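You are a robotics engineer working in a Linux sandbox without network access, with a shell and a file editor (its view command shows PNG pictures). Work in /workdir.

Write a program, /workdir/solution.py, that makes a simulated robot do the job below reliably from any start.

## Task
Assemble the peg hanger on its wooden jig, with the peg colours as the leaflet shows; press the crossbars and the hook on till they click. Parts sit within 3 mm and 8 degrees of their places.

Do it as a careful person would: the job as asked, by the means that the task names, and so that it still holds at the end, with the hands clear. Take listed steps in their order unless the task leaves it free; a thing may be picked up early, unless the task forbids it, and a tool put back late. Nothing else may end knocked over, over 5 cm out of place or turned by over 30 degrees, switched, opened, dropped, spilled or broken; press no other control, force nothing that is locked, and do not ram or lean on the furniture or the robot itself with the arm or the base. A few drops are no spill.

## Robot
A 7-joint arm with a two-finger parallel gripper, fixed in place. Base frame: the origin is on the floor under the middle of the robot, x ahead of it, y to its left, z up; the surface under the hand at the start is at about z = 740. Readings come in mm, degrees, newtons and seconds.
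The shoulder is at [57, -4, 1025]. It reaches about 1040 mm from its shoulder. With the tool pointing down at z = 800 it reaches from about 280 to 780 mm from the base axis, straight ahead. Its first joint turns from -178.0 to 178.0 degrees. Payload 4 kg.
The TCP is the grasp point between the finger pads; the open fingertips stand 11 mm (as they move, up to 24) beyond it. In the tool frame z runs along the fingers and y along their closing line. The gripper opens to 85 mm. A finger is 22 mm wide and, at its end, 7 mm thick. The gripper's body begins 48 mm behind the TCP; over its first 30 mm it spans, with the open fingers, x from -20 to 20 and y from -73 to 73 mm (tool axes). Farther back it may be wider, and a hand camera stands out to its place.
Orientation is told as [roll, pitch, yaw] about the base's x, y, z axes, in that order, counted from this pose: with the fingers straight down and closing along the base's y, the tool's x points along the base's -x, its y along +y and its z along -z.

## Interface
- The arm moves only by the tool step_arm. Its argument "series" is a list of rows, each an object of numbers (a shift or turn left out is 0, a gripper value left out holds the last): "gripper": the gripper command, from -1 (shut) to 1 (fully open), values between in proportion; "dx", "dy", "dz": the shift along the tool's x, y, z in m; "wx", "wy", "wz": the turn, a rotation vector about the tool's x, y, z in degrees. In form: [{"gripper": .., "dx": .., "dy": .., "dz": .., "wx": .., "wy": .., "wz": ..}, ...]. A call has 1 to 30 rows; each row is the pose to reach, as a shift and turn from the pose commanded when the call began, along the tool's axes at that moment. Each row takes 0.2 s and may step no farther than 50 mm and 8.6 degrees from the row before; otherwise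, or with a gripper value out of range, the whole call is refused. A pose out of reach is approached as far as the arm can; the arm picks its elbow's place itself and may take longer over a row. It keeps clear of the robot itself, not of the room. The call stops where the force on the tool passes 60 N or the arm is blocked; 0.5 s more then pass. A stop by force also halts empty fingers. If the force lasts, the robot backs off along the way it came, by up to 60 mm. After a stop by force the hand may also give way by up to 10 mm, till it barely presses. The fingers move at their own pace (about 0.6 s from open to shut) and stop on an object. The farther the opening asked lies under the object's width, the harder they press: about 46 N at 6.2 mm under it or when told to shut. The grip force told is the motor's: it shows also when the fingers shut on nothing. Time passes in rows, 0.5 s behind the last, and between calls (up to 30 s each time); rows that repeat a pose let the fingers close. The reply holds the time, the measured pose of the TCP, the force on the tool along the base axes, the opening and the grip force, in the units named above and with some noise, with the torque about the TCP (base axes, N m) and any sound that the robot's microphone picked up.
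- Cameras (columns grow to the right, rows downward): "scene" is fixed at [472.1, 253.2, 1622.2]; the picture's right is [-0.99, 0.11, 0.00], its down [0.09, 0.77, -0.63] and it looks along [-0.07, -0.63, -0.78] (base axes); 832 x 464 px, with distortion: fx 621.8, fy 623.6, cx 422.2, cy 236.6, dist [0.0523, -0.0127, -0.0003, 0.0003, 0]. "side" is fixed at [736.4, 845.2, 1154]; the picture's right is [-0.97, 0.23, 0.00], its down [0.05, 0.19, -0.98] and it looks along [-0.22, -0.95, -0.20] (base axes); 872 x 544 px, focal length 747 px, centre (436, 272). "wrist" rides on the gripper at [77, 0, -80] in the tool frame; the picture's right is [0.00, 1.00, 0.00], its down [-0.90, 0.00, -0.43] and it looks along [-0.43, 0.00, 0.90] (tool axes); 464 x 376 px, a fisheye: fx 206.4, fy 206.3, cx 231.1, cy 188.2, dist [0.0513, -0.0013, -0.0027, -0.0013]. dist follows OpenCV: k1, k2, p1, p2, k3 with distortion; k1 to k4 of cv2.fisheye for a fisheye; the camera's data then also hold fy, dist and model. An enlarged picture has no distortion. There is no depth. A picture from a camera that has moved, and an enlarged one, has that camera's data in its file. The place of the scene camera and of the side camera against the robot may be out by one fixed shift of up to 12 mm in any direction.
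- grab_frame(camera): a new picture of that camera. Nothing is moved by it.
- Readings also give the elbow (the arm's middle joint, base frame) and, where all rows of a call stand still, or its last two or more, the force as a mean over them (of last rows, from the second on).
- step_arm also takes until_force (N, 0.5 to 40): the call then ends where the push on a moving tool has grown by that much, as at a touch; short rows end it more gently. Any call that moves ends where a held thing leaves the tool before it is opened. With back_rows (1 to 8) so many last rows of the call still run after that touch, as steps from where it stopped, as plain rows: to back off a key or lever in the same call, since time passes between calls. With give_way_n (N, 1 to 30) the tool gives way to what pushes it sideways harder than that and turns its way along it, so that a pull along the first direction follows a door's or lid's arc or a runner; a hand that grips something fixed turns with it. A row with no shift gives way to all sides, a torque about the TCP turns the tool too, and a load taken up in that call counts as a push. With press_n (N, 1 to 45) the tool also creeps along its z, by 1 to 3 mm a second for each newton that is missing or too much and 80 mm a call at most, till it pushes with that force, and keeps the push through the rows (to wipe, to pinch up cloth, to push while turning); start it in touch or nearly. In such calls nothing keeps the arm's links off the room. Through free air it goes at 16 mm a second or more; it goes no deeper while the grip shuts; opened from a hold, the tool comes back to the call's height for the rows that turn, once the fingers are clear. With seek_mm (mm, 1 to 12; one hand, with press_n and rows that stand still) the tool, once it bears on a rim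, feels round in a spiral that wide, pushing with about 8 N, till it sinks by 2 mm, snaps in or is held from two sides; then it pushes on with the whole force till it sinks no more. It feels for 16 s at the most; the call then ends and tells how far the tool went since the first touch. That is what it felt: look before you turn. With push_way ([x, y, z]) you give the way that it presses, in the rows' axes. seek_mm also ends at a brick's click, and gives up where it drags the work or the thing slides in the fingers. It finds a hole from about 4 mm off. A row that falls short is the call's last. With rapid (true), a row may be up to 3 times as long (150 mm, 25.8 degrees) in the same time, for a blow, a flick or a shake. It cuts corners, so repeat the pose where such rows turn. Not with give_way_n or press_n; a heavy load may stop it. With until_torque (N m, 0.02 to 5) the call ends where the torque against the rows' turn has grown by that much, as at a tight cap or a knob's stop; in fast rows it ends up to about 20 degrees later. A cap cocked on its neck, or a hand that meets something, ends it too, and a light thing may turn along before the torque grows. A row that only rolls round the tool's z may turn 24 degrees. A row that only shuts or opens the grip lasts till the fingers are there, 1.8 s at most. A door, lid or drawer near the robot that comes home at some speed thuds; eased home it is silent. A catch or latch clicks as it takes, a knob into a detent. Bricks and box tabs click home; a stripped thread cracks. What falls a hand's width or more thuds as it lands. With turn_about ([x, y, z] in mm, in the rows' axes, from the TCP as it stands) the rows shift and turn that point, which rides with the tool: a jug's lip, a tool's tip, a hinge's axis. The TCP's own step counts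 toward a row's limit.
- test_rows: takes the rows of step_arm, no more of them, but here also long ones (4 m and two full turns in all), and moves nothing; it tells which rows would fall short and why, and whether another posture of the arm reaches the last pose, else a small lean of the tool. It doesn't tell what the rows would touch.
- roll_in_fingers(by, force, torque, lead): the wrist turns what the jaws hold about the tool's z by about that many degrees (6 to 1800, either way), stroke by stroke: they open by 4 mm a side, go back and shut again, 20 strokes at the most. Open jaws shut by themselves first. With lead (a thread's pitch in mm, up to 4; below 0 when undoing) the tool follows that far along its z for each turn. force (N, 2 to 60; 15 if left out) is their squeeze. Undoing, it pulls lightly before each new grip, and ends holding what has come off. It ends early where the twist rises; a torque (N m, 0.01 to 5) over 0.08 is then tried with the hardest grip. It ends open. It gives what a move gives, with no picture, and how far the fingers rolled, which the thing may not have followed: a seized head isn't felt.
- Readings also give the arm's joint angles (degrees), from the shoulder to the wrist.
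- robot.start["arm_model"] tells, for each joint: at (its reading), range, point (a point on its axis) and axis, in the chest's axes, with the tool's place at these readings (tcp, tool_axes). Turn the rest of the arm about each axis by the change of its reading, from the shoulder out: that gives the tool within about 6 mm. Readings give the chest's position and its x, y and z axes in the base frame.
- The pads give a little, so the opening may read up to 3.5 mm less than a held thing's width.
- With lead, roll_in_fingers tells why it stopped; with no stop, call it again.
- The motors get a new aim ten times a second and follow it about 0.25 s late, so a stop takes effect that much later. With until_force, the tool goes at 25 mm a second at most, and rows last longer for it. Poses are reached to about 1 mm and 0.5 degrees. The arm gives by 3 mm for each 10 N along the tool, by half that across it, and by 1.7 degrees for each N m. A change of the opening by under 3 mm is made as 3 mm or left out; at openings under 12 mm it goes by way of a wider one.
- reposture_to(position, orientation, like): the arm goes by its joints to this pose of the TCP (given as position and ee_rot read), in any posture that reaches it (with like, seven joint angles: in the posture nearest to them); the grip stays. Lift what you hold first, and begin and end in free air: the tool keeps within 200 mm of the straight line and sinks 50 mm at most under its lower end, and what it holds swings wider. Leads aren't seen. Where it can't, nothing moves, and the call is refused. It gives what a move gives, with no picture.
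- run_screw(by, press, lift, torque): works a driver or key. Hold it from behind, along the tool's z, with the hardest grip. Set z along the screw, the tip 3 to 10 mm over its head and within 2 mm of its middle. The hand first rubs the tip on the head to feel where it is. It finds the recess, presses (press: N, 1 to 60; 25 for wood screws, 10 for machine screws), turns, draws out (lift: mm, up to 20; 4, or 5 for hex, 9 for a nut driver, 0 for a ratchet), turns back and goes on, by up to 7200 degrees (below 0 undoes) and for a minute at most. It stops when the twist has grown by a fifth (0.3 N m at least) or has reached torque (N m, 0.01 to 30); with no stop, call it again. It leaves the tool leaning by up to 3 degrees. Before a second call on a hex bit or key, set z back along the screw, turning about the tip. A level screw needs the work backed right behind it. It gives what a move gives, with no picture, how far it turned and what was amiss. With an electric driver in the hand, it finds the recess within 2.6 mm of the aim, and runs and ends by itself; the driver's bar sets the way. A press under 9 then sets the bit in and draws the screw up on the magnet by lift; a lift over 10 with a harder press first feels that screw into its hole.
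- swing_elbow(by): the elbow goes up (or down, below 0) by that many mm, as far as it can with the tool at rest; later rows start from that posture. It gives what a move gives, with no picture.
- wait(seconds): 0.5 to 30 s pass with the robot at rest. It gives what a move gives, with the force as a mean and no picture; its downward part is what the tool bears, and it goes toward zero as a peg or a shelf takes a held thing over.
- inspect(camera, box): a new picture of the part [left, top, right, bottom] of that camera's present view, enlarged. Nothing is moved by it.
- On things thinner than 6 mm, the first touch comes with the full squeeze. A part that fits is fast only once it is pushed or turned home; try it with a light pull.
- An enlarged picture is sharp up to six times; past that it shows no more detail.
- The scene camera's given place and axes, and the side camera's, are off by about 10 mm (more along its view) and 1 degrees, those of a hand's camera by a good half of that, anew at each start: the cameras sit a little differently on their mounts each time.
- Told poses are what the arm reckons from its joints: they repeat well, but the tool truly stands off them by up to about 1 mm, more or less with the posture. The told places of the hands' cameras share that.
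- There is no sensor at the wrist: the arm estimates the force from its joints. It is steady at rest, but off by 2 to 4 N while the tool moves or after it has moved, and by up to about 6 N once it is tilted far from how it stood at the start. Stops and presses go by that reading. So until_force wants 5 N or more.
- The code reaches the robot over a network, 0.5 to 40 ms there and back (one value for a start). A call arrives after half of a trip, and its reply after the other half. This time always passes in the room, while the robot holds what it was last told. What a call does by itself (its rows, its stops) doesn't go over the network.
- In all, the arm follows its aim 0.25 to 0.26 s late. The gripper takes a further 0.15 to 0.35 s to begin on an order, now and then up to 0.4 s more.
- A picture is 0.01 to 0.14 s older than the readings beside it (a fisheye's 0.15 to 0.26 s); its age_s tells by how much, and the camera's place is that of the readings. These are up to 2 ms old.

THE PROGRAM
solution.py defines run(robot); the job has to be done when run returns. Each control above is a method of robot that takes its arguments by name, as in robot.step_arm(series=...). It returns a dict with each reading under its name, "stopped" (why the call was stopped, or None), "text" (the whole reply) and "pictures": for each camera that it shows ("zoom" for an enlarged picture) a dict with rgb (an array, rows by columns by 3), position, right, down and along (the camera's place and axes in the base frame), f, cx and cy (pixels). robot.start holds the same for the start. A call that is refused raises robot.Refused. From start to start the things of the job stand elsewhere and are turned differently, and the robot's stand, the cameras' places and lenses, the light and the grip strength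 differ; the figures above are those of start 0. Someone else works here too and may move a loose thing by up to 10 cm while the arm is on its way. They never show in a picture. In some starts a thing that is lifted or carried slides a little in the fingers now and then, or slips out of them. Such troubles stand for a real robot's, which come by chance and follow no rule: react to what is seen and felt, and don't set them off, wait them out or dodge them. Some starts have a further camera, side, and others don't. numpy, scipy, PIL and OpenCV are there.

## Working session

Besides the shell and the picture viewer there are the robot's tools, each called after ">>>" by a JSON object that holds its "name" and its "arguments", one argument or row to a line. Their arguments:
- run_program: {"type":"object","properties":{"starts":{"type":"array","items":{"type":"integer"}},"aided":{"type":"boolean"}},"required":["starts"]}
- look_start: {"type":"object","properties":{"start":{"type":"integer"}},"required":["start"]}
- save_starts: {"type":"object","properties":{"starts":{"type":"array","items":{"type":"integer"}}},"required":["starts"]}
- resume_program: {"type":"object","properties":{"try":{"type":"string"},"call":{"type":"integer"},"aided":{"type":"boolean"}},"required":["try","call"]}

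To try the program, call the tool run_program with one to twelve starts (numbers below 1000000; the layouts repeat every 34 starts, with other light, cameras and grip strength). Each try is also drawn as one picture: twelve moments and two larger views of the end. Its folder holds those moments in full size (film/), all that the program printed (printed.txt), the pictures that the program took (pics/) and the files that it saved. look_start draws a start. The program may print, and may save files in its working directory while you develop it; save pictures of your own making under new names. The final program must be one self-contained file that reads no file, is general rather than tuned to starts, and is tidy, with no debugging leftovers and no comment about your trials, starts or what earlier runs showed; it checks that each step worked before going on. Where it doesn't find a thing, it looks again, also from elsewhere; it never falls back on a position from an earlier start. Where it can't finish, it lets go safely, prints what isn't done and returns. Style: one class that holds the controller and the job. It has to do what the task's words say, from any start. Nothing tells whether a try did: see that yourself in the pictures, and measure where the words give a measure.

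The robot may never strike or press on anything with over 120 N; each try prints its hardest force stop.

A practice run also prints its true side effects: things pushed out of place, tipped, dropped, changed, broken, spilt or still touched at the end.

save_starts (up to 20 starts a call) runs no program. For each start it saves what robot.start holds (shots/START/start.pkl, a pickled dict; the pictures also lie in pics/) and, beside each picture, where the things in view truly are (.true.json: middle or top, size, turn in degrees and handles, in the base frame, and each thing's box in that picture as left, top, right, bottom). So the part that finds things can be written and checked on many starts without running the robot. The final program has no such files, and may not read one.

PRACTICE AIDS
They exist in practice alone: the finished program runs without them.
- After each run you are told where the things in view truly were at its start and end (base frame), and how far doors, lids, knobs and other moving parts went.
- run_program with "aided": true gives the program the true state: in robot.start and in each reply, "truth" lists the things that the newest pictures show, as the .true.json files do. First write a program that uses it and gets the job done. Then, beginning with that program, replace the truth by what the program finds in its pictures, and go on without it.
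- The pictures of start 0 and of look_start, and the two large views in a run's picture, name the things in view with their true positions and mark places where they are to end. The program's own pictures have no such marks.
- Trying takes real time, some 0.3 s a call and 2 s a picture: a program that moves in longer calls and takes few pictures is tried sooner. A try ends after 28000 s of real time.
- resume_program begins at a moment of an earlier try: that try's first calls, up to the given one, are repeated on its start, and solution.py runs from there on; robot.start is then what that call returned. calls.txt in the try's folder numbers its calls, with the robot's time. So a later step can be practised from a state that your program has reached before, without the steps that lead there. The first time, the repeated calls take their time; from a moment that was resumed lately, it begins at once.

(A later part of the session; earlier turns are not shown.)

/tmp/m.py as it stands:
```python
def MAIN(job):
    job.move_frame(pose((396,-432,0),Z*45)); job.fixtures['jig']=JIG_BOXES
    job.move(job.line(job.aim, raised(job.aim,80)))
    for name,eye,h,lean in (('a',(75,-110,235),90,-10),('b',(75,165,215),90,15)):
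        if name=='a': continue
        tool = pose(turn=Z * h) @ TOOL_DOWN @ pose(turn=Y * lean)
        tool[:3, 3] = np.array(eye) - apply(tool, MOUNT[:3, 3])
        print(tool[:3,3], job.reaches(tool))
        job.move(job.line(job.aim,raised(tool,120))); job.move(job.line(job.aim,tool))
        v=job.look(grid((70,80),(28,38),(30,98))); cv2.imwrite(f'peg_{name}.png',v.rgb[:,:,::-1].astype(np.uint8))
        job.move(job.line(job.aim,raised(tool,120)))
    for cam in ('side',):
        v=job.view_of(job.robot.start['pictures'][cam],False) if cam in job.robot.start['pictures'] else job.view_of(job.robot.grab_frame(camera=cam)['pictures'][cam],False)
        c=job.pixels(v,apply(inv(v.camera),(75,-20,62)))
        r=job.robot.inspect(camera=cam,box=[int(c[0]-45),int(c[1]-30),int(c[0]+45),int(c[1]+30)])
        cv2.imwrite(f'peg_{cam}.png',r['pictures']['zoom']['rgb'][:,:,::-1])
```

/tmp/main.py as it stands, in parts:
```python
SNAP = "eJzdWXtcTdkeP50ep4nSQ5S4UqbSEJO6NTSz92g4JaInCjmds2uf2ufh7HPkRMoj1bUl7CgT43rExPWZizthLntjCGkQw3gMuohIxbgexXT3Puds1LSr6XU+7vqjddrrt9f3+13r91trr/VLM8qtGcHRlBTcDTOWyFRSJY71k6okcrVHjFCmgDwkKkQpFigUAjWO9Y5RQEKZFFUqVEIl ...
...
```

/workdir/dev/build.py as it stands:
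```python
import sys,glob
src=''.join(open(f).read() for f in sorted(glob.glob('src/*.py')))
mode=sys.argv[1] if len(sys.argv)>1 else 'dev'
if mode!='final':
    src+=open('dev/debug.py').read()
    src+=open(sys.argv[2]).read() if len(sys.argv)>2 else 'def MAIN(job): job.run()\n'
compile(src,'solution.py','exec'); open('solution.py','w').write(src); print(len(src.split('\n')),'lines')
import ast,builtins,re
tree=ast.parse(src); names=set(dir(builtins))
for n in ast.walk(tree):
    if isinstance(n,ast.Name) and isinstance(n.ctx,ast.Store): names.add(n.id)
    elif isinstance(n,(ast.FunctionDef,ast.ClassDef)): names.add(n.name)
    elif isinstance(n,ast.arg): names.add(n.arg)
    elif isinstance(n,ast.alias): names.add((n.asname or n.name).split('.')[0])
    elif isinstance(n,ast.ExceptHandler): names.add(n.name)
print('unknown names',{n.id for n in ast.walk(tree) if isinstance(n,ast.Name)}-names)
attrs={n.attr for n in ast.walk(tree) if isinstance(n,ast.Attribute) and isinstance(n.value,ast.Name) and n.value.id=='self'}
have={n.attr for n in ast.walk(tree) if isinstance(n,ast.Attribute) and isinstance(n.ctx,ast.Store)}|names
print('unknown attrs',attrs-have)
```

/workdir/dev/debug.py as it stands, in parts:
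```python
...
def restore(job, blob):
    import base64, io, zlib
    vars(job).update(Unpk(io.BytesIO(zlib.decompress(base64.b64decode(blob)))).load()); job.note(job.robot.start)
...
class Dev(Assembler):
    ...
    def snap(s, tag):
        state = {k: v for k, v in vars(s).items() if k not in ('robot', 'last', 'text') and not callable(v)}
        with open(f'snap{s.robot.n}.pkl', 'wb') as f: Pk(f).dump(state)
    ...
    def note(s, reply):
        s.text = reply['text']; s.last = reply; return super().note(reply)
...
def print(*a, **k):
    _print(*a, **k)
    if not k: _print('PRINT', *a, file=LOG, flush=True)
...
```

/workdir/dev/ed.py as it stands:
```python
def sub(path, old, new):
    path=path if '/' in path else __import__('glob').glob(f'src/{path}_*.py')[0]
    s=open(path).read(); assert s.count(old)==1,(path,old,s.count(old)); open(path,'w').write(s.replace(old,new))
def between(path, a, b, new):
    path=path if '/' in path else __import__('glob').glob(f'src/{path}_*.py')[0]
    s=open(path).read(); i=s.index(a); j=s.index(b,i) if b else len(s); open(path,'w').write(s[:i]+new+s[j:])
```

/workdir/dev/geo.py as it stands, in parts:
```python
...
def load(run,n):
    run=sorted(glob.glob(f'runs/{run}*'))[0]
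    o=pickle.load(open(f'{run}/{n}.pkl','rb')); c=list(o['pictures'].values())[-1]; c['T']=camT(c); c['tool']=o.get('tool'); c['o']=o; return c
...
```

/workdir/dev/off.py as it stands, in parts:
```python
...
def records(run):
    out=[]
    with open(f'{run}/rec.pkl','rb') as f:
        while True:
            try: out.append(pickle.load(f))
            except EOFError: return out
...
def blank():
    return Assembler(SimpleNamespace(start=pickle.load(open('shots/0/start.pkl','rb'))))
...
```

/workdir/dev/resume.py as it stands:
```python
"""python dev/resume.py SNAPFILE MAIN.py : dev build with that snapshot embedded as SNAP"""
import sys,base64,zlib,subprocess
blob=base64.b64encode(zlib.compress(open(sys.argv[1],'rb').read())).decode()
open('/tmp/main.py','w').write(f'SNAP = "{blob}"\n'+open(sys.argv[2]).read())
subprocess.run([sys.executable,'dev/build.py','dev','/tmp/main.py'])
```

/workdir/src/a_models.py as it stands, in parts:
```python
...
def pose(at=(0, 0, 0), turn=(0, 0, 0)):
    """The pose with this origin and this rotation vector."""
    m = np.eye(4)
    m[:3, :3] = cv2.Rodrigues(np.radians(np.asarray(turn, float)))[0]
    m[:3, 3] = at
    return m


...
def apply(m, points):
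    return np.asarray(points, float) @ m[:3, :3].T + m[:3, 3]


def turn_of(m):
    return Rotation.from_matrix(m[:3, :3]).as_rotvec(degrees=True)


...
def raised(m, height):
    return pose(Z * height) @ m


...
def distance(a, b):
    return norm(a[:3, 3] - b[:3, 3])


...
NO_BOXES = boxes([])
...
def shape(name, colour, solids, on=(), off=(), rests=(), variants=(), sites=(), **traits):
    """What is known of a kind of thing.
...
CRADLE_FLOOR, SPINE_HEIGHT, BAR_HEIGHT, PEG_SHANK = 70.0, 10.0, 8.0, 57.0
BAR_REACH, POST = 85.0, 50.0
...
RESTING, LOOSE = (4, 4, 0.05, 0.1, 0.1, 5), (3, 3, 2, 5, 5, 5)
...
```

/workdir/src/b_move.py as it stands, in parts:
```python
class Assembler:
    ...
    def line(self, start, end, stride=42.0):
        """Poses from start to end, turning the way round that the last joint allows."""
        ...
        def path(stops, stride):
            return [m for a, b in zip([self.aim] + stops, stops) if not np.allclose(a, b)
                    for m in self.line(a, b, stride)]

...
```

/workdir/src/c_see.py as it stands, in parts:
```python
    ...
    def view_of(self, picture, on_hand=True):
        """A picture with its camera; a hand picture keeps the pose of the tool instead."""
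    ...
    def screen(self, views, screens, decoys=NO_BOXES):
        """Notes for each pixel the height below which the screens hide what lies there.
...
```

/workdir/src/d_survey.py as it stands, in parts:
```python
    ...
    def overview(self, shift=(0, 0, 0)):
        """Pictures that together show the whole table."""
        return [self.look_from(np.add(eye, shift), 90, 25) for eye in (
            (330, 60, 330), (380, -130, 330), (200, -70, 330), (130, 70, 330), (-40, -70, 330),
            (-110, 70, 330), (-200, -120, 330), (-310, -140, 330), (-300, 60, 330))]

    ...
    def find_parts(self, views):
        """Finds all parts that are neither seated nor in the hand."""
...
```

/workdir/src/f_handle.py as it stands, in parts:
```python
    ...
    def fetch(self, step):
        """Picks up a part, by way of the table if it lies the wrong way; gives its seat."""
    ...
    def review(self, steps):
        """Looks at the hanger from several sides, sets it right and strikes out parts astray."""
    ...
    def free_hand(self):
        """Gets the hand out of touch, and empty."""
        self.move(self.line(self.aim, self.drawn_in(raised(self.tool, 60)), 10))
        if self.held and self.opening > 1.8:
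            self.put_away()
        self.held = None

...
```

```bash
cd /workdir && cat > dev/m_scatter.py <<'EOF'
def MAIN(job):
    restore(job,SNAP); job.save_fits=False
    rng=np.random.default_rng(SEED)
    for n,st in enumerate(job.all_steps[4:16]):
        try:
            seat=job.fetch(st)
        except Trouble as t:
            print(n,t); job.things.remove(min((x for x in job.things if x.kind is st.kind),key=lambda x:distance(x.pose,job.tool))); job.held=None; job.free_hand(); continue
        peg=job.held; goal=pose(Y*(np.sign(seat[1,3])*POST-seat[1,3]))@raised(seat,PEG_SHANK+16)@inv(job.grip)
        up=raised(job.aim,HEIGHT-(job.aim@job.grip)[2,3]); over=raised(goal,up[2,3]-goal[2,3])
        poses=job.line(job.aim,up,42)+job.line(up,over,STRIDE)
        k=int(rng.integers(0,max(2,len(poses)-2))); rows=[]
        for i,m in enumerate(poses[:k+4]):
            l=inv(job.aim)@m; rows.append(dict(zip(("dx","dy","dz","wx","wy","wz"),map(float,[*l[:3,3]/1000,*turn_of(l)])),gripper=0.0 if i>=k else -1.0))
        job.note(job.robot.step_arm(series=rows)); job.aim=job.tool; job.held=None; job.things.remove(peg)
        print(peg.kind.name[0],peg.pose[:2,3].round(),'at',(poses[min(k+1,len(poses)-1)]@job.grip)[:3,3].round(),job.last.get('heard'))
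    job.review(job.all_steps); V=job.overview(); job.screen(V,NO_BOXES); job.find_parts(V); job.snap('end')
    for t in job.things:
        if 'peg' in t.kind.name: print(t.kind.name[0],apply(t.pose,t.kind.middle).round(),t.pose[:3,2].round(1),end='; ')
EOF
(echo "SEED,HEIGHT,STRIDE=1,114,42"; cat dev/m_scatter.py) > /tmp/m.py; python dev/resume.py /tmp/snap.pkl /tmp/m.py
```

```text
1625 lines
unknown names set()
unknown attrs set()
```

>>> {"name": "resume_program", "arguments": {
  "try": "024_start213",
  "call": 170
}}

```text
start 213: the program ran to its end; ended at 283 s after 8 calls; force stops 0; side effects: none; picture: runs/029_start213/film.png
truly, at the start (base frame, mm): hanger spine middle [641.0, -248.0, 754.0], turned 117.0 degrees; red peg middle [237.0, -590.0, 779.0], turned -135.0 degrees; red peg middle [237.0, -534.0, 779.0], turned -135.0 degrees; red peg middle [209.0, -675.0, 779.0], turned -135.0 degrees; red peg middle [209.0, -619.0, 779.0], turned -135.0 degrees; yellow peg middle [152.0, -619.0, 779.0], turned -135.0 degrees; yellow peg middle [294.0, -590.0, 779.0], turned -135.0 degrees; yellow peg middle [209.0, -562.0, 779.0], turned -135.0 degrees; yellow peg middle [237.0, -647.0, 779.0], turned -135.0 degrees; blue peg middle [265.0, -619.0, 779.0], turned -135.0 degrees; blue peg middle [181.0, -590.0, 779.0], turned -135.0 degrees; blue peg middle [265.0, -562.0, 779.0], turned -135.0 degrees; blue peg middle [181.0, -647.0, 779.0], turned -135.0 degrees; white crossbar middle [346.0, -388.0, 744.0], turned 153.0 degrees; white crossbar middle [586.0, -315.0, 744.0], turned -127.0 degrees; white crossbar middle [468.0, -305.0, 744.0], turned 63.0 degrees
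truly, at the end (base frame, mm): hanger spine middle [431.0, -467.0, 824.0], turned 45.0 degrees; red peg middle [237.0, -590.0, 779.0], turned -135.0 degrees; red peg middle [237.0, -534.0, 779.0], turned -135.0 degrees; red peg middle [209.0, -675.0, 779.0], turned -135.0 degrees; red peg middle [292.0, -542.0, 747.0], turned -52.0 degrees; yellow peg middle [152.0, -619.0, 779.0], turned -135.0 degrees; yellow peg middle [294.0, -590.0, 779.0], turned -135.0 degrees; yellow peg middle [209.0, -562.0, 779.0], turned -135.0 degrees; yellow peg middle [237.0, -647.0, 779.0], turned -135.0 degrees; blue peg middle [265.0, -619.0, 779.0], turned -135.0 degrees; blue peg middle [181.0, -590.0, 779.0], turned -135.0 degrees; blue peg middle [265.0, -562.0, 779.0], turned -135.0 degrees; blue peg middle [181.0, -647.0, 779.0], turned -135.0 degrees; white crossbar middle [431.0, -467.0, 824.0], turned 45.0 degrees; white crossbar middle [378.0, -520.0, 824.0], turned -135.0 degrees; white crossbar middle [484.0, -414.0, 824.0], turned 45.0 degrees
 ValueError('The truth value of an array with more than one element is ambiguous. Use a.any() or a.all()')
calls 7 cpu 1 clock 282.7
```

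```bash
cd /workdir && python - <<'EOF'
exec(open('dev/ed.py').read())
sub('dev/m_scatter.py',"job.things.remove(peg)","job.things=[x for x in job.things if x is not peg]")
sub('dev/m_scatter.py',"job.things.remove(min((x for x in job.things if x.kind is st.kind),key=lambda x:distance(x.pose,job.tool)))","bad=min((x for x in job.things if x.kind is st.kind),key=lambda x:distance(x.pose,job.tool)); job.things=[x for x in job.things if x is not bad]")
EOF
(echo "SEED,HEIGHT,STRIDE=1,114,42"; cat dev/m_scatter.py) > /tmp/m.py; python dev/resume.py /tmp/snap.pkl /tmp/m.py
```

```text
1625 lines
unknown names set()
unknown attrs set()
```

>>> {"name": "resume_program", "arguments": {
  "try": "024_start213",
  "call": 170
}}

```text
start 213: the program ran to its end; ended at 491 s after 117 calls; force stops 0; side effects: none; picture: runs/030_start213/film.png
truly, at the start (base frame, mm): hanger spine middle [641.0, -248.0, 754.0], turned 117.0 degrees; red peg middle [237.0, -590.0, 779.0], turned -135.0 degrees; red peg middle [237.0, -534.0, 779.0], turned -135.0 degrees; red peg middle [209.0, -675.0, 779.0], turned -135.0 degrees; red peg middle [209.0, -619.0, 779.0], turned -135.0 degrees; yellow peg middle [152.0, -619.0, 779.0], turned -135.0 degrees; yellow peg middle [294.0, -590.0, 779.0], turned -135.0 degrees; yellow peg middle [209.0, -562.0, 779.0], turned -135.0 degrees; yellow peg middle [237.0, -647.0, 779.0], turned -135.0 degrees; blue peg middle [265.0, -619.0, 779.0], turned -135.0 degrees; blue peg middle [181.0, -590.0, 779.0], turned -135.0 degrees; blue peg middle [265.0, -562.0, 779.0], turned -135.0 degrees; blue peg middle [181.0, -647.0, 779.0], turned -135.0 degrees; white crossbar middle [346.0, -388.0, 744.0], turned 153.0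 degrees; white crossbar middle [586.0, -315.0, 744.0], turned -127.0 degrees; white crossbar middle [468.0, -305.0, 744.0], turned 63.0 degrees
truly, at the end (base frame, mm): hanger spine middle [432.0, -467.0, 824.0], turned 45.0 degrees; red peg middle [473.0, -530.0, 750.0], turned 84.0 degrees; red peg middle [379.0, -404.0, 748.0], turned 137.0 degrees; red peg middle [579.0, -285.0, 745.0], turned -76.0 degrees; red peg middle [331.0, -606.0, 750.0], turned -29.0 degrees; yellow peg middle [290.0, -481.0, 745.0], turned 148.0 degrees; yellow peg middle [360.0, -470.0, 753.0], turned -148.0 degrees; yellow peg middle [343.0, -520.0, 754.0], turned 81.0 degrees; yellow peg middle [228.0, -638.0, 793.0], turned -135.0 degrees; blue peg middle [281.0, -567.0, 751.0], turned 128.0 degrees; blue peg middle [181.0, -591.0, 779.0], turned -135.0 degrees; blue peg middle [285.0, -545.0, 773.0], turned -135.0 degrees; blue peg middle [181.0, -647.0, 779.0], turned -135.0 degrees; white crossbar middle [432.0, -467.0, 824.0], turned 45.0 degrees; white crossbar middle [379.0, -520.0, 824.0], turned -135.0 degrees; white crossbar middle [485.0, -414.0, 824.0], turned 45.0 degrees
r [-265 49] at [-114 5 114] thud
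r [-225 50] at [-75 -0 114] thud
r [-185 90] at [1 61 114] thud
r [-305 9] at [37 46 114] thud
y [-265 10] at [-265 10 114] None
y [-225 90] at [-193 70 114] thud
y [-185 10] at [-37 42 114] None
y [-305 89] at [-38 55 114] thud, thud
b [-305 49] at [-267 33 114] None
b [-265 89] at [-234 66 114] None
b [-225 10] at [-112 40 114] thud
b [-185 50] at [-148 50 114] thud
b [-305 49 39] [0 -0 1]; b [-265 89 39] [0 -0 1]; b [-185 50 39] [0 -0 1]; r [-170 -28 11] [-1 -0.3 0]; r [-17 -75 12] [-0.6 0.8 0.2]; r [232 25 5] [-0.9 0.5 0]; y [-101 25 13] [0.6 -0.8 0]; y [-110 89 8] [-1 -0.2 -0]; b [-160 48 33] [0 -0 1]; calls 116 cpu 34 clock 491.3
```

```bash
cd /workdir && d=runs/030_start213; python - <<'EOF'
import cv2
im=cv2.imread('runs/030_start213/film.png'); print(im.shape)
exec(open('dev/off.py').read())
R=records('runs/030_start213'); idx=[i for i,r in enumerate(R) if r[0]=='inspect']; print(idx[-12:])
ims=[cv2.imdecode(R[i][2]['pictures']['zoom']['rgb'],1)[:,:,::-1] for i in (idx[-11],idx[-5],idx[-4],idx[-3])]
ims=[cv2.resize(i,None,fx=480/i.shape[0],fy=480/i.shape[0]) for i in ims]; W=max(i.shape[1] for i in ims); ims=[np.pad(i,((0,0),(0,W-i.shape[1]),(0,0))) for i in ims]
cv2.imwrite('v/a.png',np.vstack([np.hstack(ims[:2]),np.hstack(ims[2:])]))
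EOF
```

```text
(1000, 1280, 3)
[94, 96, 98, 100, 102, 104, 106, 108, 110, 112, 114, 116]
```

View /workdir/v/a.png

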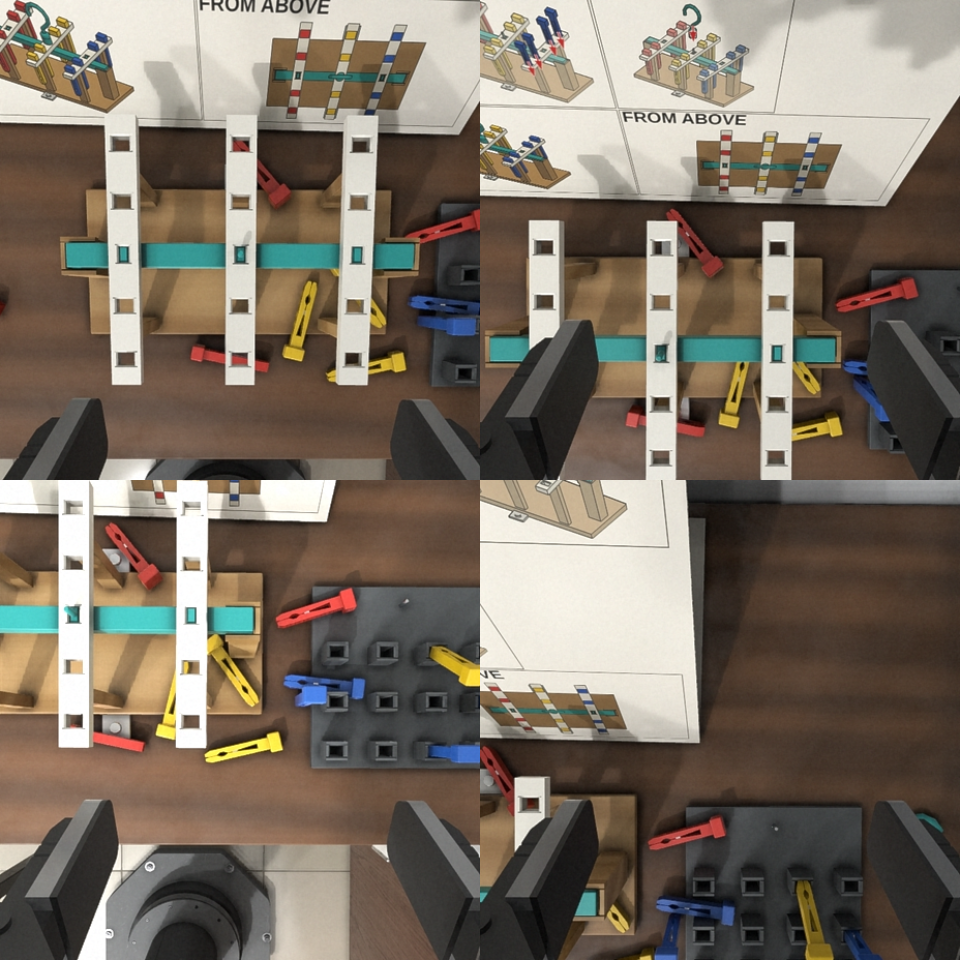

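```bash
cd /workdir && cat >> dev/off.py <<'EOF'
def load_snap(path):
    ns=dict(globals()); exec(open('dev/debug.py').read().split('class Dev(')[0],ns)
    j=blank(); vars(j).update(ns['Unpk'](open(path,'rb')).load()); R=records(os.path.dirname(path))
    def view(n):
        assert R[n][0]=='inspect',R[n][0]
        j.note(next(o for nm,k,o in R[n::-1] if nm!='inspect')); p=R[n][2]['pictures']['zoom']
        return j.view_of(dict(p,rgb=cv2.imdecode(p['rgb'],1)))
    return j,view,R
def brief(t): return f'{t.kind.name} {apply(t.pose,t.kind.middle).round()} z{t.pose[:3,2].round(1)} y{t.pose[:3,1].round(1)} {"R" if t.spread is RESTING else "L"}'
EOF
ls runs/030_start213/*.pkl; cat > /tmp/t.py <<'EOF'
exec(open('dev/off.py').read())
j,view,R=load_snap('runs/030_start213/snap116.pkl')
V=[view(n) for n in range(100,117,2)]; j.screen(V,NO_BOXES)
bm,idf=j.best_match,j.identify
def best(kind,*a): r=bm(kind,*a); print('  match',kind.name,round(r[0],2),apply(r[1],kind.middle).round() if r[1] is not None else None); return r
def ident(*a): r=idf(*a); print('  ident',brief(r[0]),round(r[1],2)); return r
j.best_match,j.identify=best,ident
t=time.time(); j.find_parts(V); print(time.time()-t)
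EOF
python /tmp/t.py
```

```text
runs/030_start213/fits.pkl
runs/030_start213/rec.pkl
runs/030_start213/snap116.pkl
runs/030_start213/snap92.pkl
  match hook 0.99 [-379 -11 9]
  ident hook [-381 -12 6] z[0.6 -0.8 -0.1] y[-0.1 0.1 -1] R 0.93
  match red peg 0.95 [-175 -26 14]
  ident red peg [-170 -28 11] z[-1 -0.3 0] y[-0 -0 -1] R 0.68
  match red peg 0.88 [-22 -72 14]
  ident red peg [-17 -75 12] z[-0.6 0.8 0.2] y[-0 0.2 -1] L 0.49
  match red peg 0.88 [-17 90 14]
  ident red peg [-17 87 12] z[0.9 -0.4 0] y[-0.3 -0.7 -0.7] L 0.23
  match red peg 0.79 [225 24 6]
  ident red peg [232 25 5] z[-0.9 0.5 0] y[-0 0 -1] R 0.72
  match red peg 0.64 [6 -64 34]
  match red peg 0.84 [18 -78 43]
  ident red peg [16 -75 43] z[-0.3 -0.5 -0.8] y[0.9 0.2 -0.4] L 0.16
  match red peg 0.52 [-42 80 82]
  match red peg 0.73 [29 63 35]
  ident red peg [27 62 35] z[0.2 0.4 -0.9] y[-0.8 -0.4 -0.4] L 0.26
  match red peg 0.52 [58 78 82]
  match red peg 0.54 [-19 -102 37]
  ident red peg [-19 -102 37] z[-0.5 0.1 0.9] y[-0.9 0.2 -0.5] L 0.0
  match red peg 0.52 [58 78 82]
  match red peg 0.52 [58 78 82]
  ident red peg [55 77 82] z[0.1 0 1] y[-0.7 0.7 0.1] L 0.14
  match yellow peg 0.99 [-47 69 14]
  ident yellow peg [-47 71 14] z[-0.4 -0.9 -0] y[0.7 -0.2 -0.7] L 0.24
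  match yellow peg 0.96 [-103 25 14]
  ident yellow peg [-101 25 13] z[0.6 -0.8 0] y[-0 0 1] R 0.8
  match yellow peg 0.88 [-270 33 54]
  ident yellow peg [-268 34 52] z[0.1 0 1] y[-0.1 1 -0] L 0.23
  match yellow peg 0.95 [-267 20 34]
  ident yellow peg [-266 19 35] z[0 0.1 1] y[-0.5 0.9 -0.1] L 0.26
  match yellow peg 0.83 [-116 90 14]
  ident yellow peg [-110 89 8] z[-1 -0.2 -0] y[0 0 -1] L 0.85
  match yellow peg 0.49 [-62 76 78]
  match yellow peg 0.74 [-50 23 36]
  ident yellow peg [-47 24 36] z[-0.4 0.4 -0.8] y[0.7 -0.5 -0.5] L 0.14
  match yellow peg 0.49 [-62 76 78]
  match yellow peg 0.51 [-117 25 37]
  ident yellow peg [-116 29 38] z[-0.1 -0.4 0.9] y[0.5 -0.8 -0.3] L 0.15
  match yellow peg 0.49 [-62 76 78]
  match yellow peg 0.49 [-62 76 78]
  ident yellow peg [-62 76 78] z[0 0 1] y[0 1 0] L 0.0
  match blue peg 1.0 [-182 38 34]
  ident blue peg [-183 38 35] z[-0 -0 -1] y[0.6 -0.8 -0] L 0.2
  match blue peg 1.0 [-157 46 38]
  ident blue peg [-160 48 33] z[0 -0 1] y[-0 1 0] R 0.69
20.277591228485107
```

```bash
cd /workdir && ls && wc -l src/*.py && cat src/a_models.py
```

```text
dev
pics
runs
shots
solution.py
src
start0
v
  414 src/a_models.py
  188 src/b_move.py
  234 src/c_see.py
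  210 src/d_survey.py
   94 src/e_plan.py
  368 src/f_handle.py
    4 src/z_end.py
 1512 total
"""Assembles the peg hanger on its wooden jig.

The hand camera is calibrated on the jig, and every part is measured by fitting its outline to
the pictures: where it lies, how it sits in the fingers and where it has ended up.
Lengths are in mm, angles in degrees, poses are 4 x 4 matrices.
"""
import itertools
import re
from types import SimpleNamespace

import cv2
import numpy as np
from numpy.linalg import inv, norm
from scipy.ndimage import gaussian_filter1d
from scipy.spatial.transform import Rotation

X, Y, Z = np.eye(3)


# ---------------------------------------------------------------------------------- geometry

def pose(at=(0, 0, 0), turn=(0, 0, 0)):
    """The pose with this origin and this rotation vector."""
    m = np.eye(4)
    m[:3, :3] = cv2.Rodrigues(np.radians(np.asarray(turn, float)))[0]
    m[:3, 3] = at
    return m


def frame(at, y, z):
    """The pose with this origin and z axis, and with its y axis as near to y as can be."""
    z = unit(z)
    x = unit(np.cross(y, z))
    m = pose(at)
    m[:3, :3] = np.column_stack([x, np.cross(z, x), z])
    return m


def unit(v):
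    return np.asarray(v, float) / (norm(v) + 1e-12)


def apply(m, points):
    return np.asarray(points, float) @ m[:3, :3].T + m[:3, 3]


def turn_of(m):
    return Rotation.from_matrix(m[:3, :3]).as_rotvec(degrees=True)


def nudged(m, step, pivot):
    """m shifted by step[:3] and turned by step[3:6] about the pivot."""
    return pose(pivot + step[:3], step[3:6]) @ pose(-pivot) @ m


def raised(m, height):
    return pose(Z * height) @ m


def backed(tool, distance):
    return tool @ pose(-Z * distance)


def upright(tool):
    return spun(tool[:3, 3], unit(np.cross(tool[:3, 2], -Z)) * slant(tool[:3, 2], -Z)) @ tool


def distance(a, b):
    return norm(a[:3, 3] - b[:3, 3])


def angle(a, b, about):
    return np.degrees(np.arctan2(np.cross(a, b) @ about, a @ b))


def slant(direction, reference=Z):
    return np.degrees(np.arccos(np.clip(direction @ reference, -1, 1)))


CORNERS = np.array(list(itertools.product((-1, 1), repeat=3)), float)


def block(x, y, z, bevel=0.0):
    """A box between these limits; a single number stands for plus and minus that much."""
    limits = np.array([(-v, v) if np.isscalar(v) else sorted(v) for v in (x, y, z)], float)
    half, place = np.diff(limits)[:, 0] / 2, pose(limits.mean(1))
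    points = np.vstack([CORNERS * (half - bevel * (1 - axis)) for axis in (X, Y, Z)])
    return SimpleNamespace(place=place, half=half, points=apply(place, np.unique(points, axis=0)))


def rod(start, end, radius, bevel=0.0):
    """A cylinder between two points of the xz plane."""
    start, end = np.array(start, float), np.array(end, float)
    place, reach = frame((start + end) / 2, Y, end - start), norm(end - start) / 2
    rings = {(radius, reach - bevel), (radius - bevel, reach)}
    points = [(r * np.cos(a), r * np.sin(a), side * h) for r, h in rings for side in (-1, 1)
              for a in np.radians(np.arange(0, 360, 15))]
    return SimpleNamespace(place=place, half=np.array([radius, radius, reach]),
                           points=apply(place, points))


def boxes(solids, m=np.eye(4), grow=0.0):
    """The solids' bounding boxes at pose m, a row each: middle, half sizes and the three axes."""
    rows = []
    for solid in solids:
        place = m @ solid.place
        rows.append(np.vstack([place[:3, 3], solid.half + grow, place[:3, :3].T]))
    return np.array(rows).reshape(-1, 5, 3)


NO_BOXES = boxes([])


def moved(m, rows):
    return np.concatenate([apply(m, rows[:, :1]), rows[:, 1:2], rows[:, 2:] @ m[:3, :3].T], 1)


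def corners(rows):
    return rows[:, :1] + (CORNERS * rows[:, 1:2]) @ rows[:, 2:]


def gap(first, second, most=25.0):
    """A lower bound of the distance between two sets of boxes; negative where they overlap."""
    spans = [np.einsum("ni,nij->nj", rows[:, 1], abs(rows[:, 2:])) for rows in (first, second)]
    apart = abs(first[:, None, 0] - second[None, :, 0]) - spans[0][:, None] - spans[1][None]
    i, j = np.nonzero(apart.max(2) < most)
    if not len(i):
        return most
    a, b = first[i], second[j]
    crossed = np.cross(a[:, 2:, None], b[:, None, 2:]).reshape(-1, 9, 3)
    axes = np.concatenate([a[:, 2:], b[:, 2:], crossed], 1)
    length = norm(axes, axis=2)
    room = abs(np.einsum("nkj,nj->nk", axes, a[:, 0] - b[:, 0]))
    for rows in (a, b):
        room -= np.einsum("nki,ni->nk", abs(axes @ rows[:, 2:].transpose(0, 2, 1)), rows[:, 1])
    room = np.where(length > 1e-3, room / np.maximum(length, 1e-3), -np.inf)
    return min(most, room.max(1).min())


def free_share(eye, points, rows):
    """For each point, the share of the way from the eye to it that lies before the first box."""
    shares = np.ones(len(points))
    for middle, half, axes in zip(rows[:, 0], rows[:, 1], rows[:, 2:]):
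        start, way = (axes @ (eye - middle))[:, None], axes @ (points - eye).T + 1e-9
        a, b = (-half[:, None] - start) / way, (half[:, None] - start) / way
        enter, leave = np.minimum(a, b).max(0), np.maximum(a, b).min(0)
        shares = np.where((enter < leave) & (enter > 0), np.minimum(shares, enter), shares)
    return shares


def grown(rows, margin):
    return rows + np.outer([0, 1, 0, 0, 0], np.full(3, margin))


def space(low, high, step=(2.5, 2.5, 4)):
    """A block of space, cut into cells."""
    return SimpleNamespace(origin=pose(low), step=np.array(step, float),
                           size=[int(n) + 1 for n in np.subtract(high, low) / step])


# ---------------------------------------------------------------------------------- the robot

TOOL_DOWN = np.diag([-1.0, 1, -1, 1])
MOUNT = frame((77, 0, -80), (-0.9029, 0, -0.4299), (-0.4299, 0, 0.9029))
HOME = pose((0, 190, 330), Z * 90) @ TOOL_DOWN
LOOKOUT = (400, 0, 330)
UPPER_ARM, FOREARM, HAND_LENGTH = 421.0, 314.5, 309.5
PAD_WIDTH = 22.0
TABLE_HEIGHT = 740.0
HOVER, RELEASE = 70.0, 8.0
TRIES, SETBACKS = 6, 24
TILTS = (0, 4, -4, 10, -10, 20, -20, 32, -32, 42, -42, 48, -48, 54, -54, 60, -60)
SQUARE = [(0, 0)]
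TWISTED = [(skew, lean) for skew in (0, -15, 15, -30, 30) for lean in (0, -4, 4, -10, 10, -18, 18)]


def tip_reach(opening):
    """How far the fingertips stand beyond the TCP."""
    return np.sqrt(57.15 ** 2 - (opening / 2 - 5.5) ** 2) - 33.1


def finger_boxes(opening):
    tip, face = tip_reach(opening), opening / 2
    solids = [block(20, max(68, min(face + 46, 73)), (-82, -48))]
    for side in (-1, 1):
        for width, inner, outer, near, far in ((11, 0, 7.5, 0, 38), (8, 7.5, 14.5, 6, 40),
                                               (19.5, 0.5, 31, 38, 58), (19.5, 0.5, 46, 52, 72)):
            limits = side * (face + inner), side * min(face + outer, 73)
            solids.append(block(width, limits, (tip - far, tip - near)))
    return boxes(solids)


HAND_BOXES = boxes([block(22, 46, (-105, -80)), block(41, 41, (-250, -102)),
                    block(58, 58, (-360, -250)), block((-58, -30), 18, (-124, -80)),
                    block((50, 107), 21, (-124, -79)), block((39, 90), 48, (-169, -139))])


# ---------------------------------------------------------------------------------- the things

def shape(name, colour, solids, on=(), off=(), rests=(), variants=(), sites=(), **traits):
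    """What is known of a kind of thing.

    on and off are points that do and don't show its colour, rests the ways that it comes to lie,
    variants the poses that look alike from afar, and sites the places where it can be gripped.
    rims are points on the edges of its holes, each paired with a point inside the hole.
    entry and drop are the heights over its seat at which it enters and is let go. Fingertips
    that are straddle apart can press on it at the height of its shoulder.
    """
    points = np.vstack([solid.points for solid in solids])
    kind = SimpleNamespace(name=name, colour=colour, solids=solids, points=points,
                           boxes=boxes(solids), middle=(points.min(0) + points.max(0)) / 2,
                           on=np.array(on, float), off=np.array(off, float), sites=sites,
                           rests=[pose(turn=turn) for turn in rests or [(0, 0, 0)]],
                           variants=[np.eye(4), *variants], likes=[np.eye(4), pose(turn=Z * 180)],
                           rims=np.zeros((0, 2, 3)), top_edges_only=False, clicks=False,
                           small=False, drop=0.0, straddle=10.0)
    vars(kind).update(traits)
    return kind


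def site(at, across, width, depth, cost=0.0, spare=10.0, most_tilt=90):
    """A grip about a point: the closing line, and how far the pads reach down past the point."""
    return SimpleNamespace(at=np.array(at, float), across=unit(across), width=width, depth=depth,
                           cost=cost, opening=width + spare, most_tilt=most_tilt)


def gripping(m, grip):
    """The tool pose for a grip on a thing at m.

    A grip is a site taken either way round, with the hand tilted about the closing line and, in
    a tight place, turned askew or leaning sideways.
    """
    site, tilt = grip.site, np.radians(max(abs(grip.tilt), 0.01))
    sign = -1 if grip.tilt < 0 else 1
    upright = frame(apply(m, site.at), m[:3, :3] @ site.across * grip.side, -Z)
    rise = max(0, (site.opening / 2 + 7.5) * np.sin(np.radians(abs(grip.lean))) - 0.5)
    upright = upright @ pose(-Z * rise, Z * grip.skew) @ pose(turn=X * grip.lean)
    chord = min(site.depth / (np.sin(tilt) * np.cos(tilt)), PAD_WIDTH / np.cos(tilt))
    corner = (-sign * (chord / 2 - site.depth * np.tan(tilt)), 0, site.depth)
    return (upright @ pose(corner, Y * grip.tilt)
            @ pose((sign * PAD_WIDTH / 2, 0, -tip_reach(site.width))))


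def held_by(tool, m, site):
    """The pose in the tool's frame that a thing at m takes when the pads shut on the site."""
    m = inv(tool) @ m
    at, across = apply(m, site.at), m[:3, :3] @ site.across
    across *= np.sign(across[1])
    return pose(-Y * at[1]) @ spun(at, unit(np.cross(across, Y)) * slant(across, Y)) @ m


def rested(kind, m, floor):
    """The pose nearest to m in which the thing lies on a floor of that height."""
    ups = [m[:3, :3] @ turn[:3, :3] @ rest[2, :3] for rest in kind.rests for turn in kind.likes]
    up = min(ups, key=slant)
    m = spun(apply(m, kind.middle), unit(np.cross(up, Z)) * slant(up)) @ m
    return raised(m, floor - apply(m, kind.points)[:, 2].min())


def spun(about, turn):
    return pose(about, turn) @ pose(-np.array(about, float))


def grid(xs, ys, zs):
    return list(itertools.product(xs, ys, zs))


BAR_PLACES = (75, 0, -75)
PEG_PLACES = (-68, -33, 33, 68)
CRADLE_FLOOR, SPINE_HEIGHT, BAR_HEIGHT, PEG_SHANK = 70.0, 10.0, 8.0, 57.0
BAR_REACH, POST = 85.0, 50.0

JIG = shape(
    "jig", "wood",
    [block(125.8, 60, (8, 8.1))]
    + [block((x - 7.9, x + 7.9), (y - 4.9, y + 4.9), (8, 80), 0.5)
       for x in BAR_PLACES for y in (-50.5, 50.5)]
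    + [block((side * 98.6, side * 119.2), 12.4, (8, 77.8)) for side in (-1, 1)],
    on=grid(range(-115, 116, 46), (-52, 0, 52), [8]),
    off=grid(range(-115, 116, 46), (-72, 72), [8]) + grid((-140, 140), (-45, 0, 45), [8]))
JIG_BOXES = np.vstack([JIG.boxes[1:7], boxes(
    [block(126, 60, (0, 8)), block(11.5, 83, (0, 4.5))]
    + [block((side * 98.5, side * 119.3), 12.5, (8, CRADLE_FLOOR)) for side in (-1, 1)]
    + [block((side * 98.5, side * 119.3), (edge * 8.3, edge * 12.5), (CRADLE_FLOOR, 78))
       for side in (-1, 1) for edge in (-1, 1)])])

TABLE, HANGER = boxes([block(900, 900, (-50, 0))]), boxes([block(125, 90, (0, 100))])

SOCKETS = grid((-60, -20, 20, 60), (-40, 0, 40), [6])
RACK = shape(
    "rack", "pegs", [block((x - 8, x + 8), (y - 6, y + 6), (63, 72), 0.6) for x, y, _ in SOCKETS],
    on=[(x, y, 70) for x, y, _ in SOCKETS], off=grid((-40, 0, 40), (-20, 20), [70]))
RACK_BOXES = boxes([block(80, (-100, 60), (0, 6))]
                   + [block((x - 9, x + 9), (y - 8, y + 8), (6, 31)) for x, y, _ in SOCKETS])

LEAFLET = shape(
    "leaflet", "white", [block(210, (-0.1, 0), (0, 305))],
    on=grid(np.linspace(-205, 205, 15), [0], [4.6]),
    off=grid(range(-200, 201, 50), [7], [0.6]) + grid((-216, -221, 216, 221), [0], [4.6]),
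    rests=[(30, 0, 0)], middle=np.zeros(3))
PANEL_MIDDLE, PANEL_SCALE = np.array([-101, 0, 45]), 0.41

SPINE = shape(
    "spine", "teal",
    [block(115, 8, (0, SPINE_HEIGHT), 0.3), rod((0, 0, 17), (0, 0, 29), 2, 0.6)]
    + [block((x - 3, x + 3), 5, (9, 17.5), 0.6) for x in BAR_PLACES],
    on=grid(np.linspace(-110, 110, 12), [0], [8]),
    off=grid(range(-100, 101, 50), (-16, 16), [8]) + grid((-123, 123), (-3, 0, 3), [8]),
    rests=[(0, 0, 0), (90, 0, 0), (-90, 0, 0)],
    top_edges_only=True, entry=8.0,
    variants=[spun((0, 0, 7), X * roll) for roll in (90, -90)],
    sites=[site((x, 0, 5), Y, 16, 3, abs(x) / 8) for x in (0, -25, 25, -45, 45, -75, 75)])

CROSSBAR = shape(
    "crossbar", "white", [block(85, 9.5, (0, BAR_HEIGHT))],
    on=grid((-80, 80, -56, 56, -46, 46, -21, 21, -12, 12), [0], [7]),
    off=grid(range(-70, 71, 35), (-16, 16), [7]) + grid((-92, 92, *PEG_PLACES), [0], [7]),
    rims=np.array([[(x + side * (half - inset), y, BAR_HEIGHT) for inset in (0, 1)]
                   for x, half in [(0, 6), *zip(PEG_PLACES, [4.6] * 4)]
                   for side in (-1, 1) for y in np.linspace(-3, 3, 6)]),
    top_edges_only=True, entry=19.0, clicks=True, shoulder=BAR_HEIGHT,
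    sites=[site((x, 0, 4), Y, 19, 2, abs(x) / 2) for x in (0, -20, 20, -50, 50, -74, 74)])


def peg_shape(colour):
    shank = block(5.2, 4, (0, PEG_SHANK + 1))
    shank.points = np.array(grid((-5.2, 5.2), (-4, 4), (6, PEG_SHANK + 1))
                            + grid((-3.1, 3.1), (-4, 4), [0]))
    return shape(
        colour + " peg", colour, [block(8, 6, (PEG_SHANK, 66), 0.7), shank],
        on=grid([0], [0], (62, 30, 54, 46, 38)),
        off=grid((-14, 14), [0], [62]) + grid([0], (-13, 13), [62]),
        rests=[(0, 0, 0), (-88, 0, 0), (0, 87, 0)], small=True,
        entry=PEG_SHANK, drop=20.0, straddle=0.0, shoulder=66.0,
        variants=[spun((0, 0, 33), Z * turn) for turn in (90, 45, -45)]
        + [spun((0, 0, 33), 180 * unit(axis)) for axis in (X, X + Y)],
        sites=[site(Z * 61.5, Y, 12, 14.5, 0, 9, 20), site(Z * 61.5, X, 16, 14.5, 10, 9, 20),
               site(Z * 61.5, Y, 12, 6.5, 22, 9), site(Z * 61.5, X, 16, 4.5, 24, 9),
               site(Z * 61.5, Y, 12, 2.5, 35, 9, 20), site(Z * 33, Z, 66, 3, 60, 10, 10)]
        + [site(Z * z, across, width, 3, 40, 12, 32) for z in (12, 26, 40)
           for across, width in ((Y, 8), (X, 10.4))])


RING, RING_RADIUS, WIRE_RADIUS = Z * 51.5, 18.0, 3.0


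def ring_ray(degrees):
    return X * np.sin(np.radians(degrees)) + Z * np.cos(np.radians(degrees))


WIRE = [Z * 17, Z * 27] + [RING + RING_RADIUS * ring_ray(a) for a in np.linspace(-115, 110, 8)]
HOOK = shape(
    "hook", "teal",
    [rod((0, 0, 0), (0, 0, 18), 8, 0.3)]
    + [rod(a, b, WIRE_RADIUS) for a, b in zip(WIRE, WIRE[1:])],
    on=[Z * 9, WIRE[5], Z * 3, Z * 15, (WIRE[1] + WIRE[2]) / 2] + WIRE[1:],
    off=[RING, RING + 8 * Z, RING - 8 * X, Z * -7, Z * 80, (13, 0, 29), (-14, 0, 23)],
    rests=[(0, 0, 0), (95, 0, 0), (-95, 0, 0)], likes=[np.eye(4)], entry=11.0, clicks=True,
    small=True, shoulder=18.0,
    sites=[site(Z * 10, X, 16, 6), site(Z * 17, X, 16, 7, 2), site(Z * 24, Y, 6, 4.5, 0, 16)]
    + [site((0, y, 10), X, 16, 3, 25 + 3 * abs(y), 8, 10) for y in (0, -2.5, 2.5, -4, 4)]
    + [site(RING + 15.6 * ring_ray(a), ring_ray(a), 11, depth, 20 - depth, 8, 32)
       for a in range(-75, 76, 15) for depth in (2.4, 5)])
PEGS = {colour: peg_shape(colour) for colour in ("red", "yellow", "blue")}
PARTS = {kind.name: (kind, count) for kind, count
         in [(CROSSBAR, 3), (SPINE, 1), (HOOK, 1)] + [(peg, 4) for peg in PEGS.values()]}

# How far a pose may be off, in shifts and turns, for a thing that lies flat and for any other.
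RESTING, LOOSE = (4, 4, 0.05, 0.1, 0.1, 5), (3, 3, 2, 5, 5, 5)
SEATED, IN_JIG = (0.5, 0.5, 3, 1, 1, 3), (1.5, 1.5, 0.05, 0.1, 0.1, 0.6)
IN_FINGERS, SLID = (0.7, 0.5, 2, 0.5, 0.8, 0.7), (4, 0.5, 4, 2, 8, 2)
GAUGED = (0.7, 0.5, 0.03, 0.3, 0.3, 0.7)


def Thing(kind, m, spread):
    return SimpleNamespace(kind=kind, pose=m, spread=spread, seated=False)


def room_to_hanger(thing):
    return gap(moved(thing.pose, thing.kind.boxes), HANGER)


def white_balance(rgb):
    """The gains that take out colour cast and dimness, if the brightest thing in view is white."""
    pixels = rgb.reshape(-1, 3)
    pixels = pixels[pixels.max(1) < 250]
    level = pixels.min(1)
    white = np.median(pixels[level >= np.percentile(level, 92)], axis=0)
    return np.float32(np.clip(white.mean() / white, 0.8, 1.25) * np.clip(195 / white.mean(), 0.9, 2))


def colour_map(rgb, colour):
    """How much each pixel looks like that colour, from 0 to 1."""
    if colour == "pegs":
        return np.max([colour_map(rgb, name) for name in PEGS], axis=0)
    r, g, b = cv2.split(cv2.GaussianBlur(rgb, (0, 0), 0.7))
    top = np.maximum(np.maximum(r, g), b) + 12
    if colour == "white":
        low = np.minimum(np.minimum(r, g), b)
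        return np.clip((low / max(np.percentile(low, 99), 150) - 0.35) / 0.45, 0, 1)
    if colour == "wood":
        return np.clip((g - b - abs(r + b - 2 * g) / 2 - 8) / 20, 0, 1)
    lead, low, high = {
        "teal": (np.minimum(g, b) - r - abs(g - b), 0.12, 0.36),
        "red": (r - np.maximum(g, b) - 1.5 * abs(g - b), 0.08, 0.26),
        "yellow": (g - b - 1.3 * abs(r - g), 0.04, 0.18),
        "blue": (b - np.maximum(r, g), 0.08, 0.26),
        "brown": (r - b, 0.10, 0.22)}[colour]
    return np.clip((lead / top - low) / (high - low), 0, 1)


class Trouble(Exception):
    """A step did not go as planned."""
```

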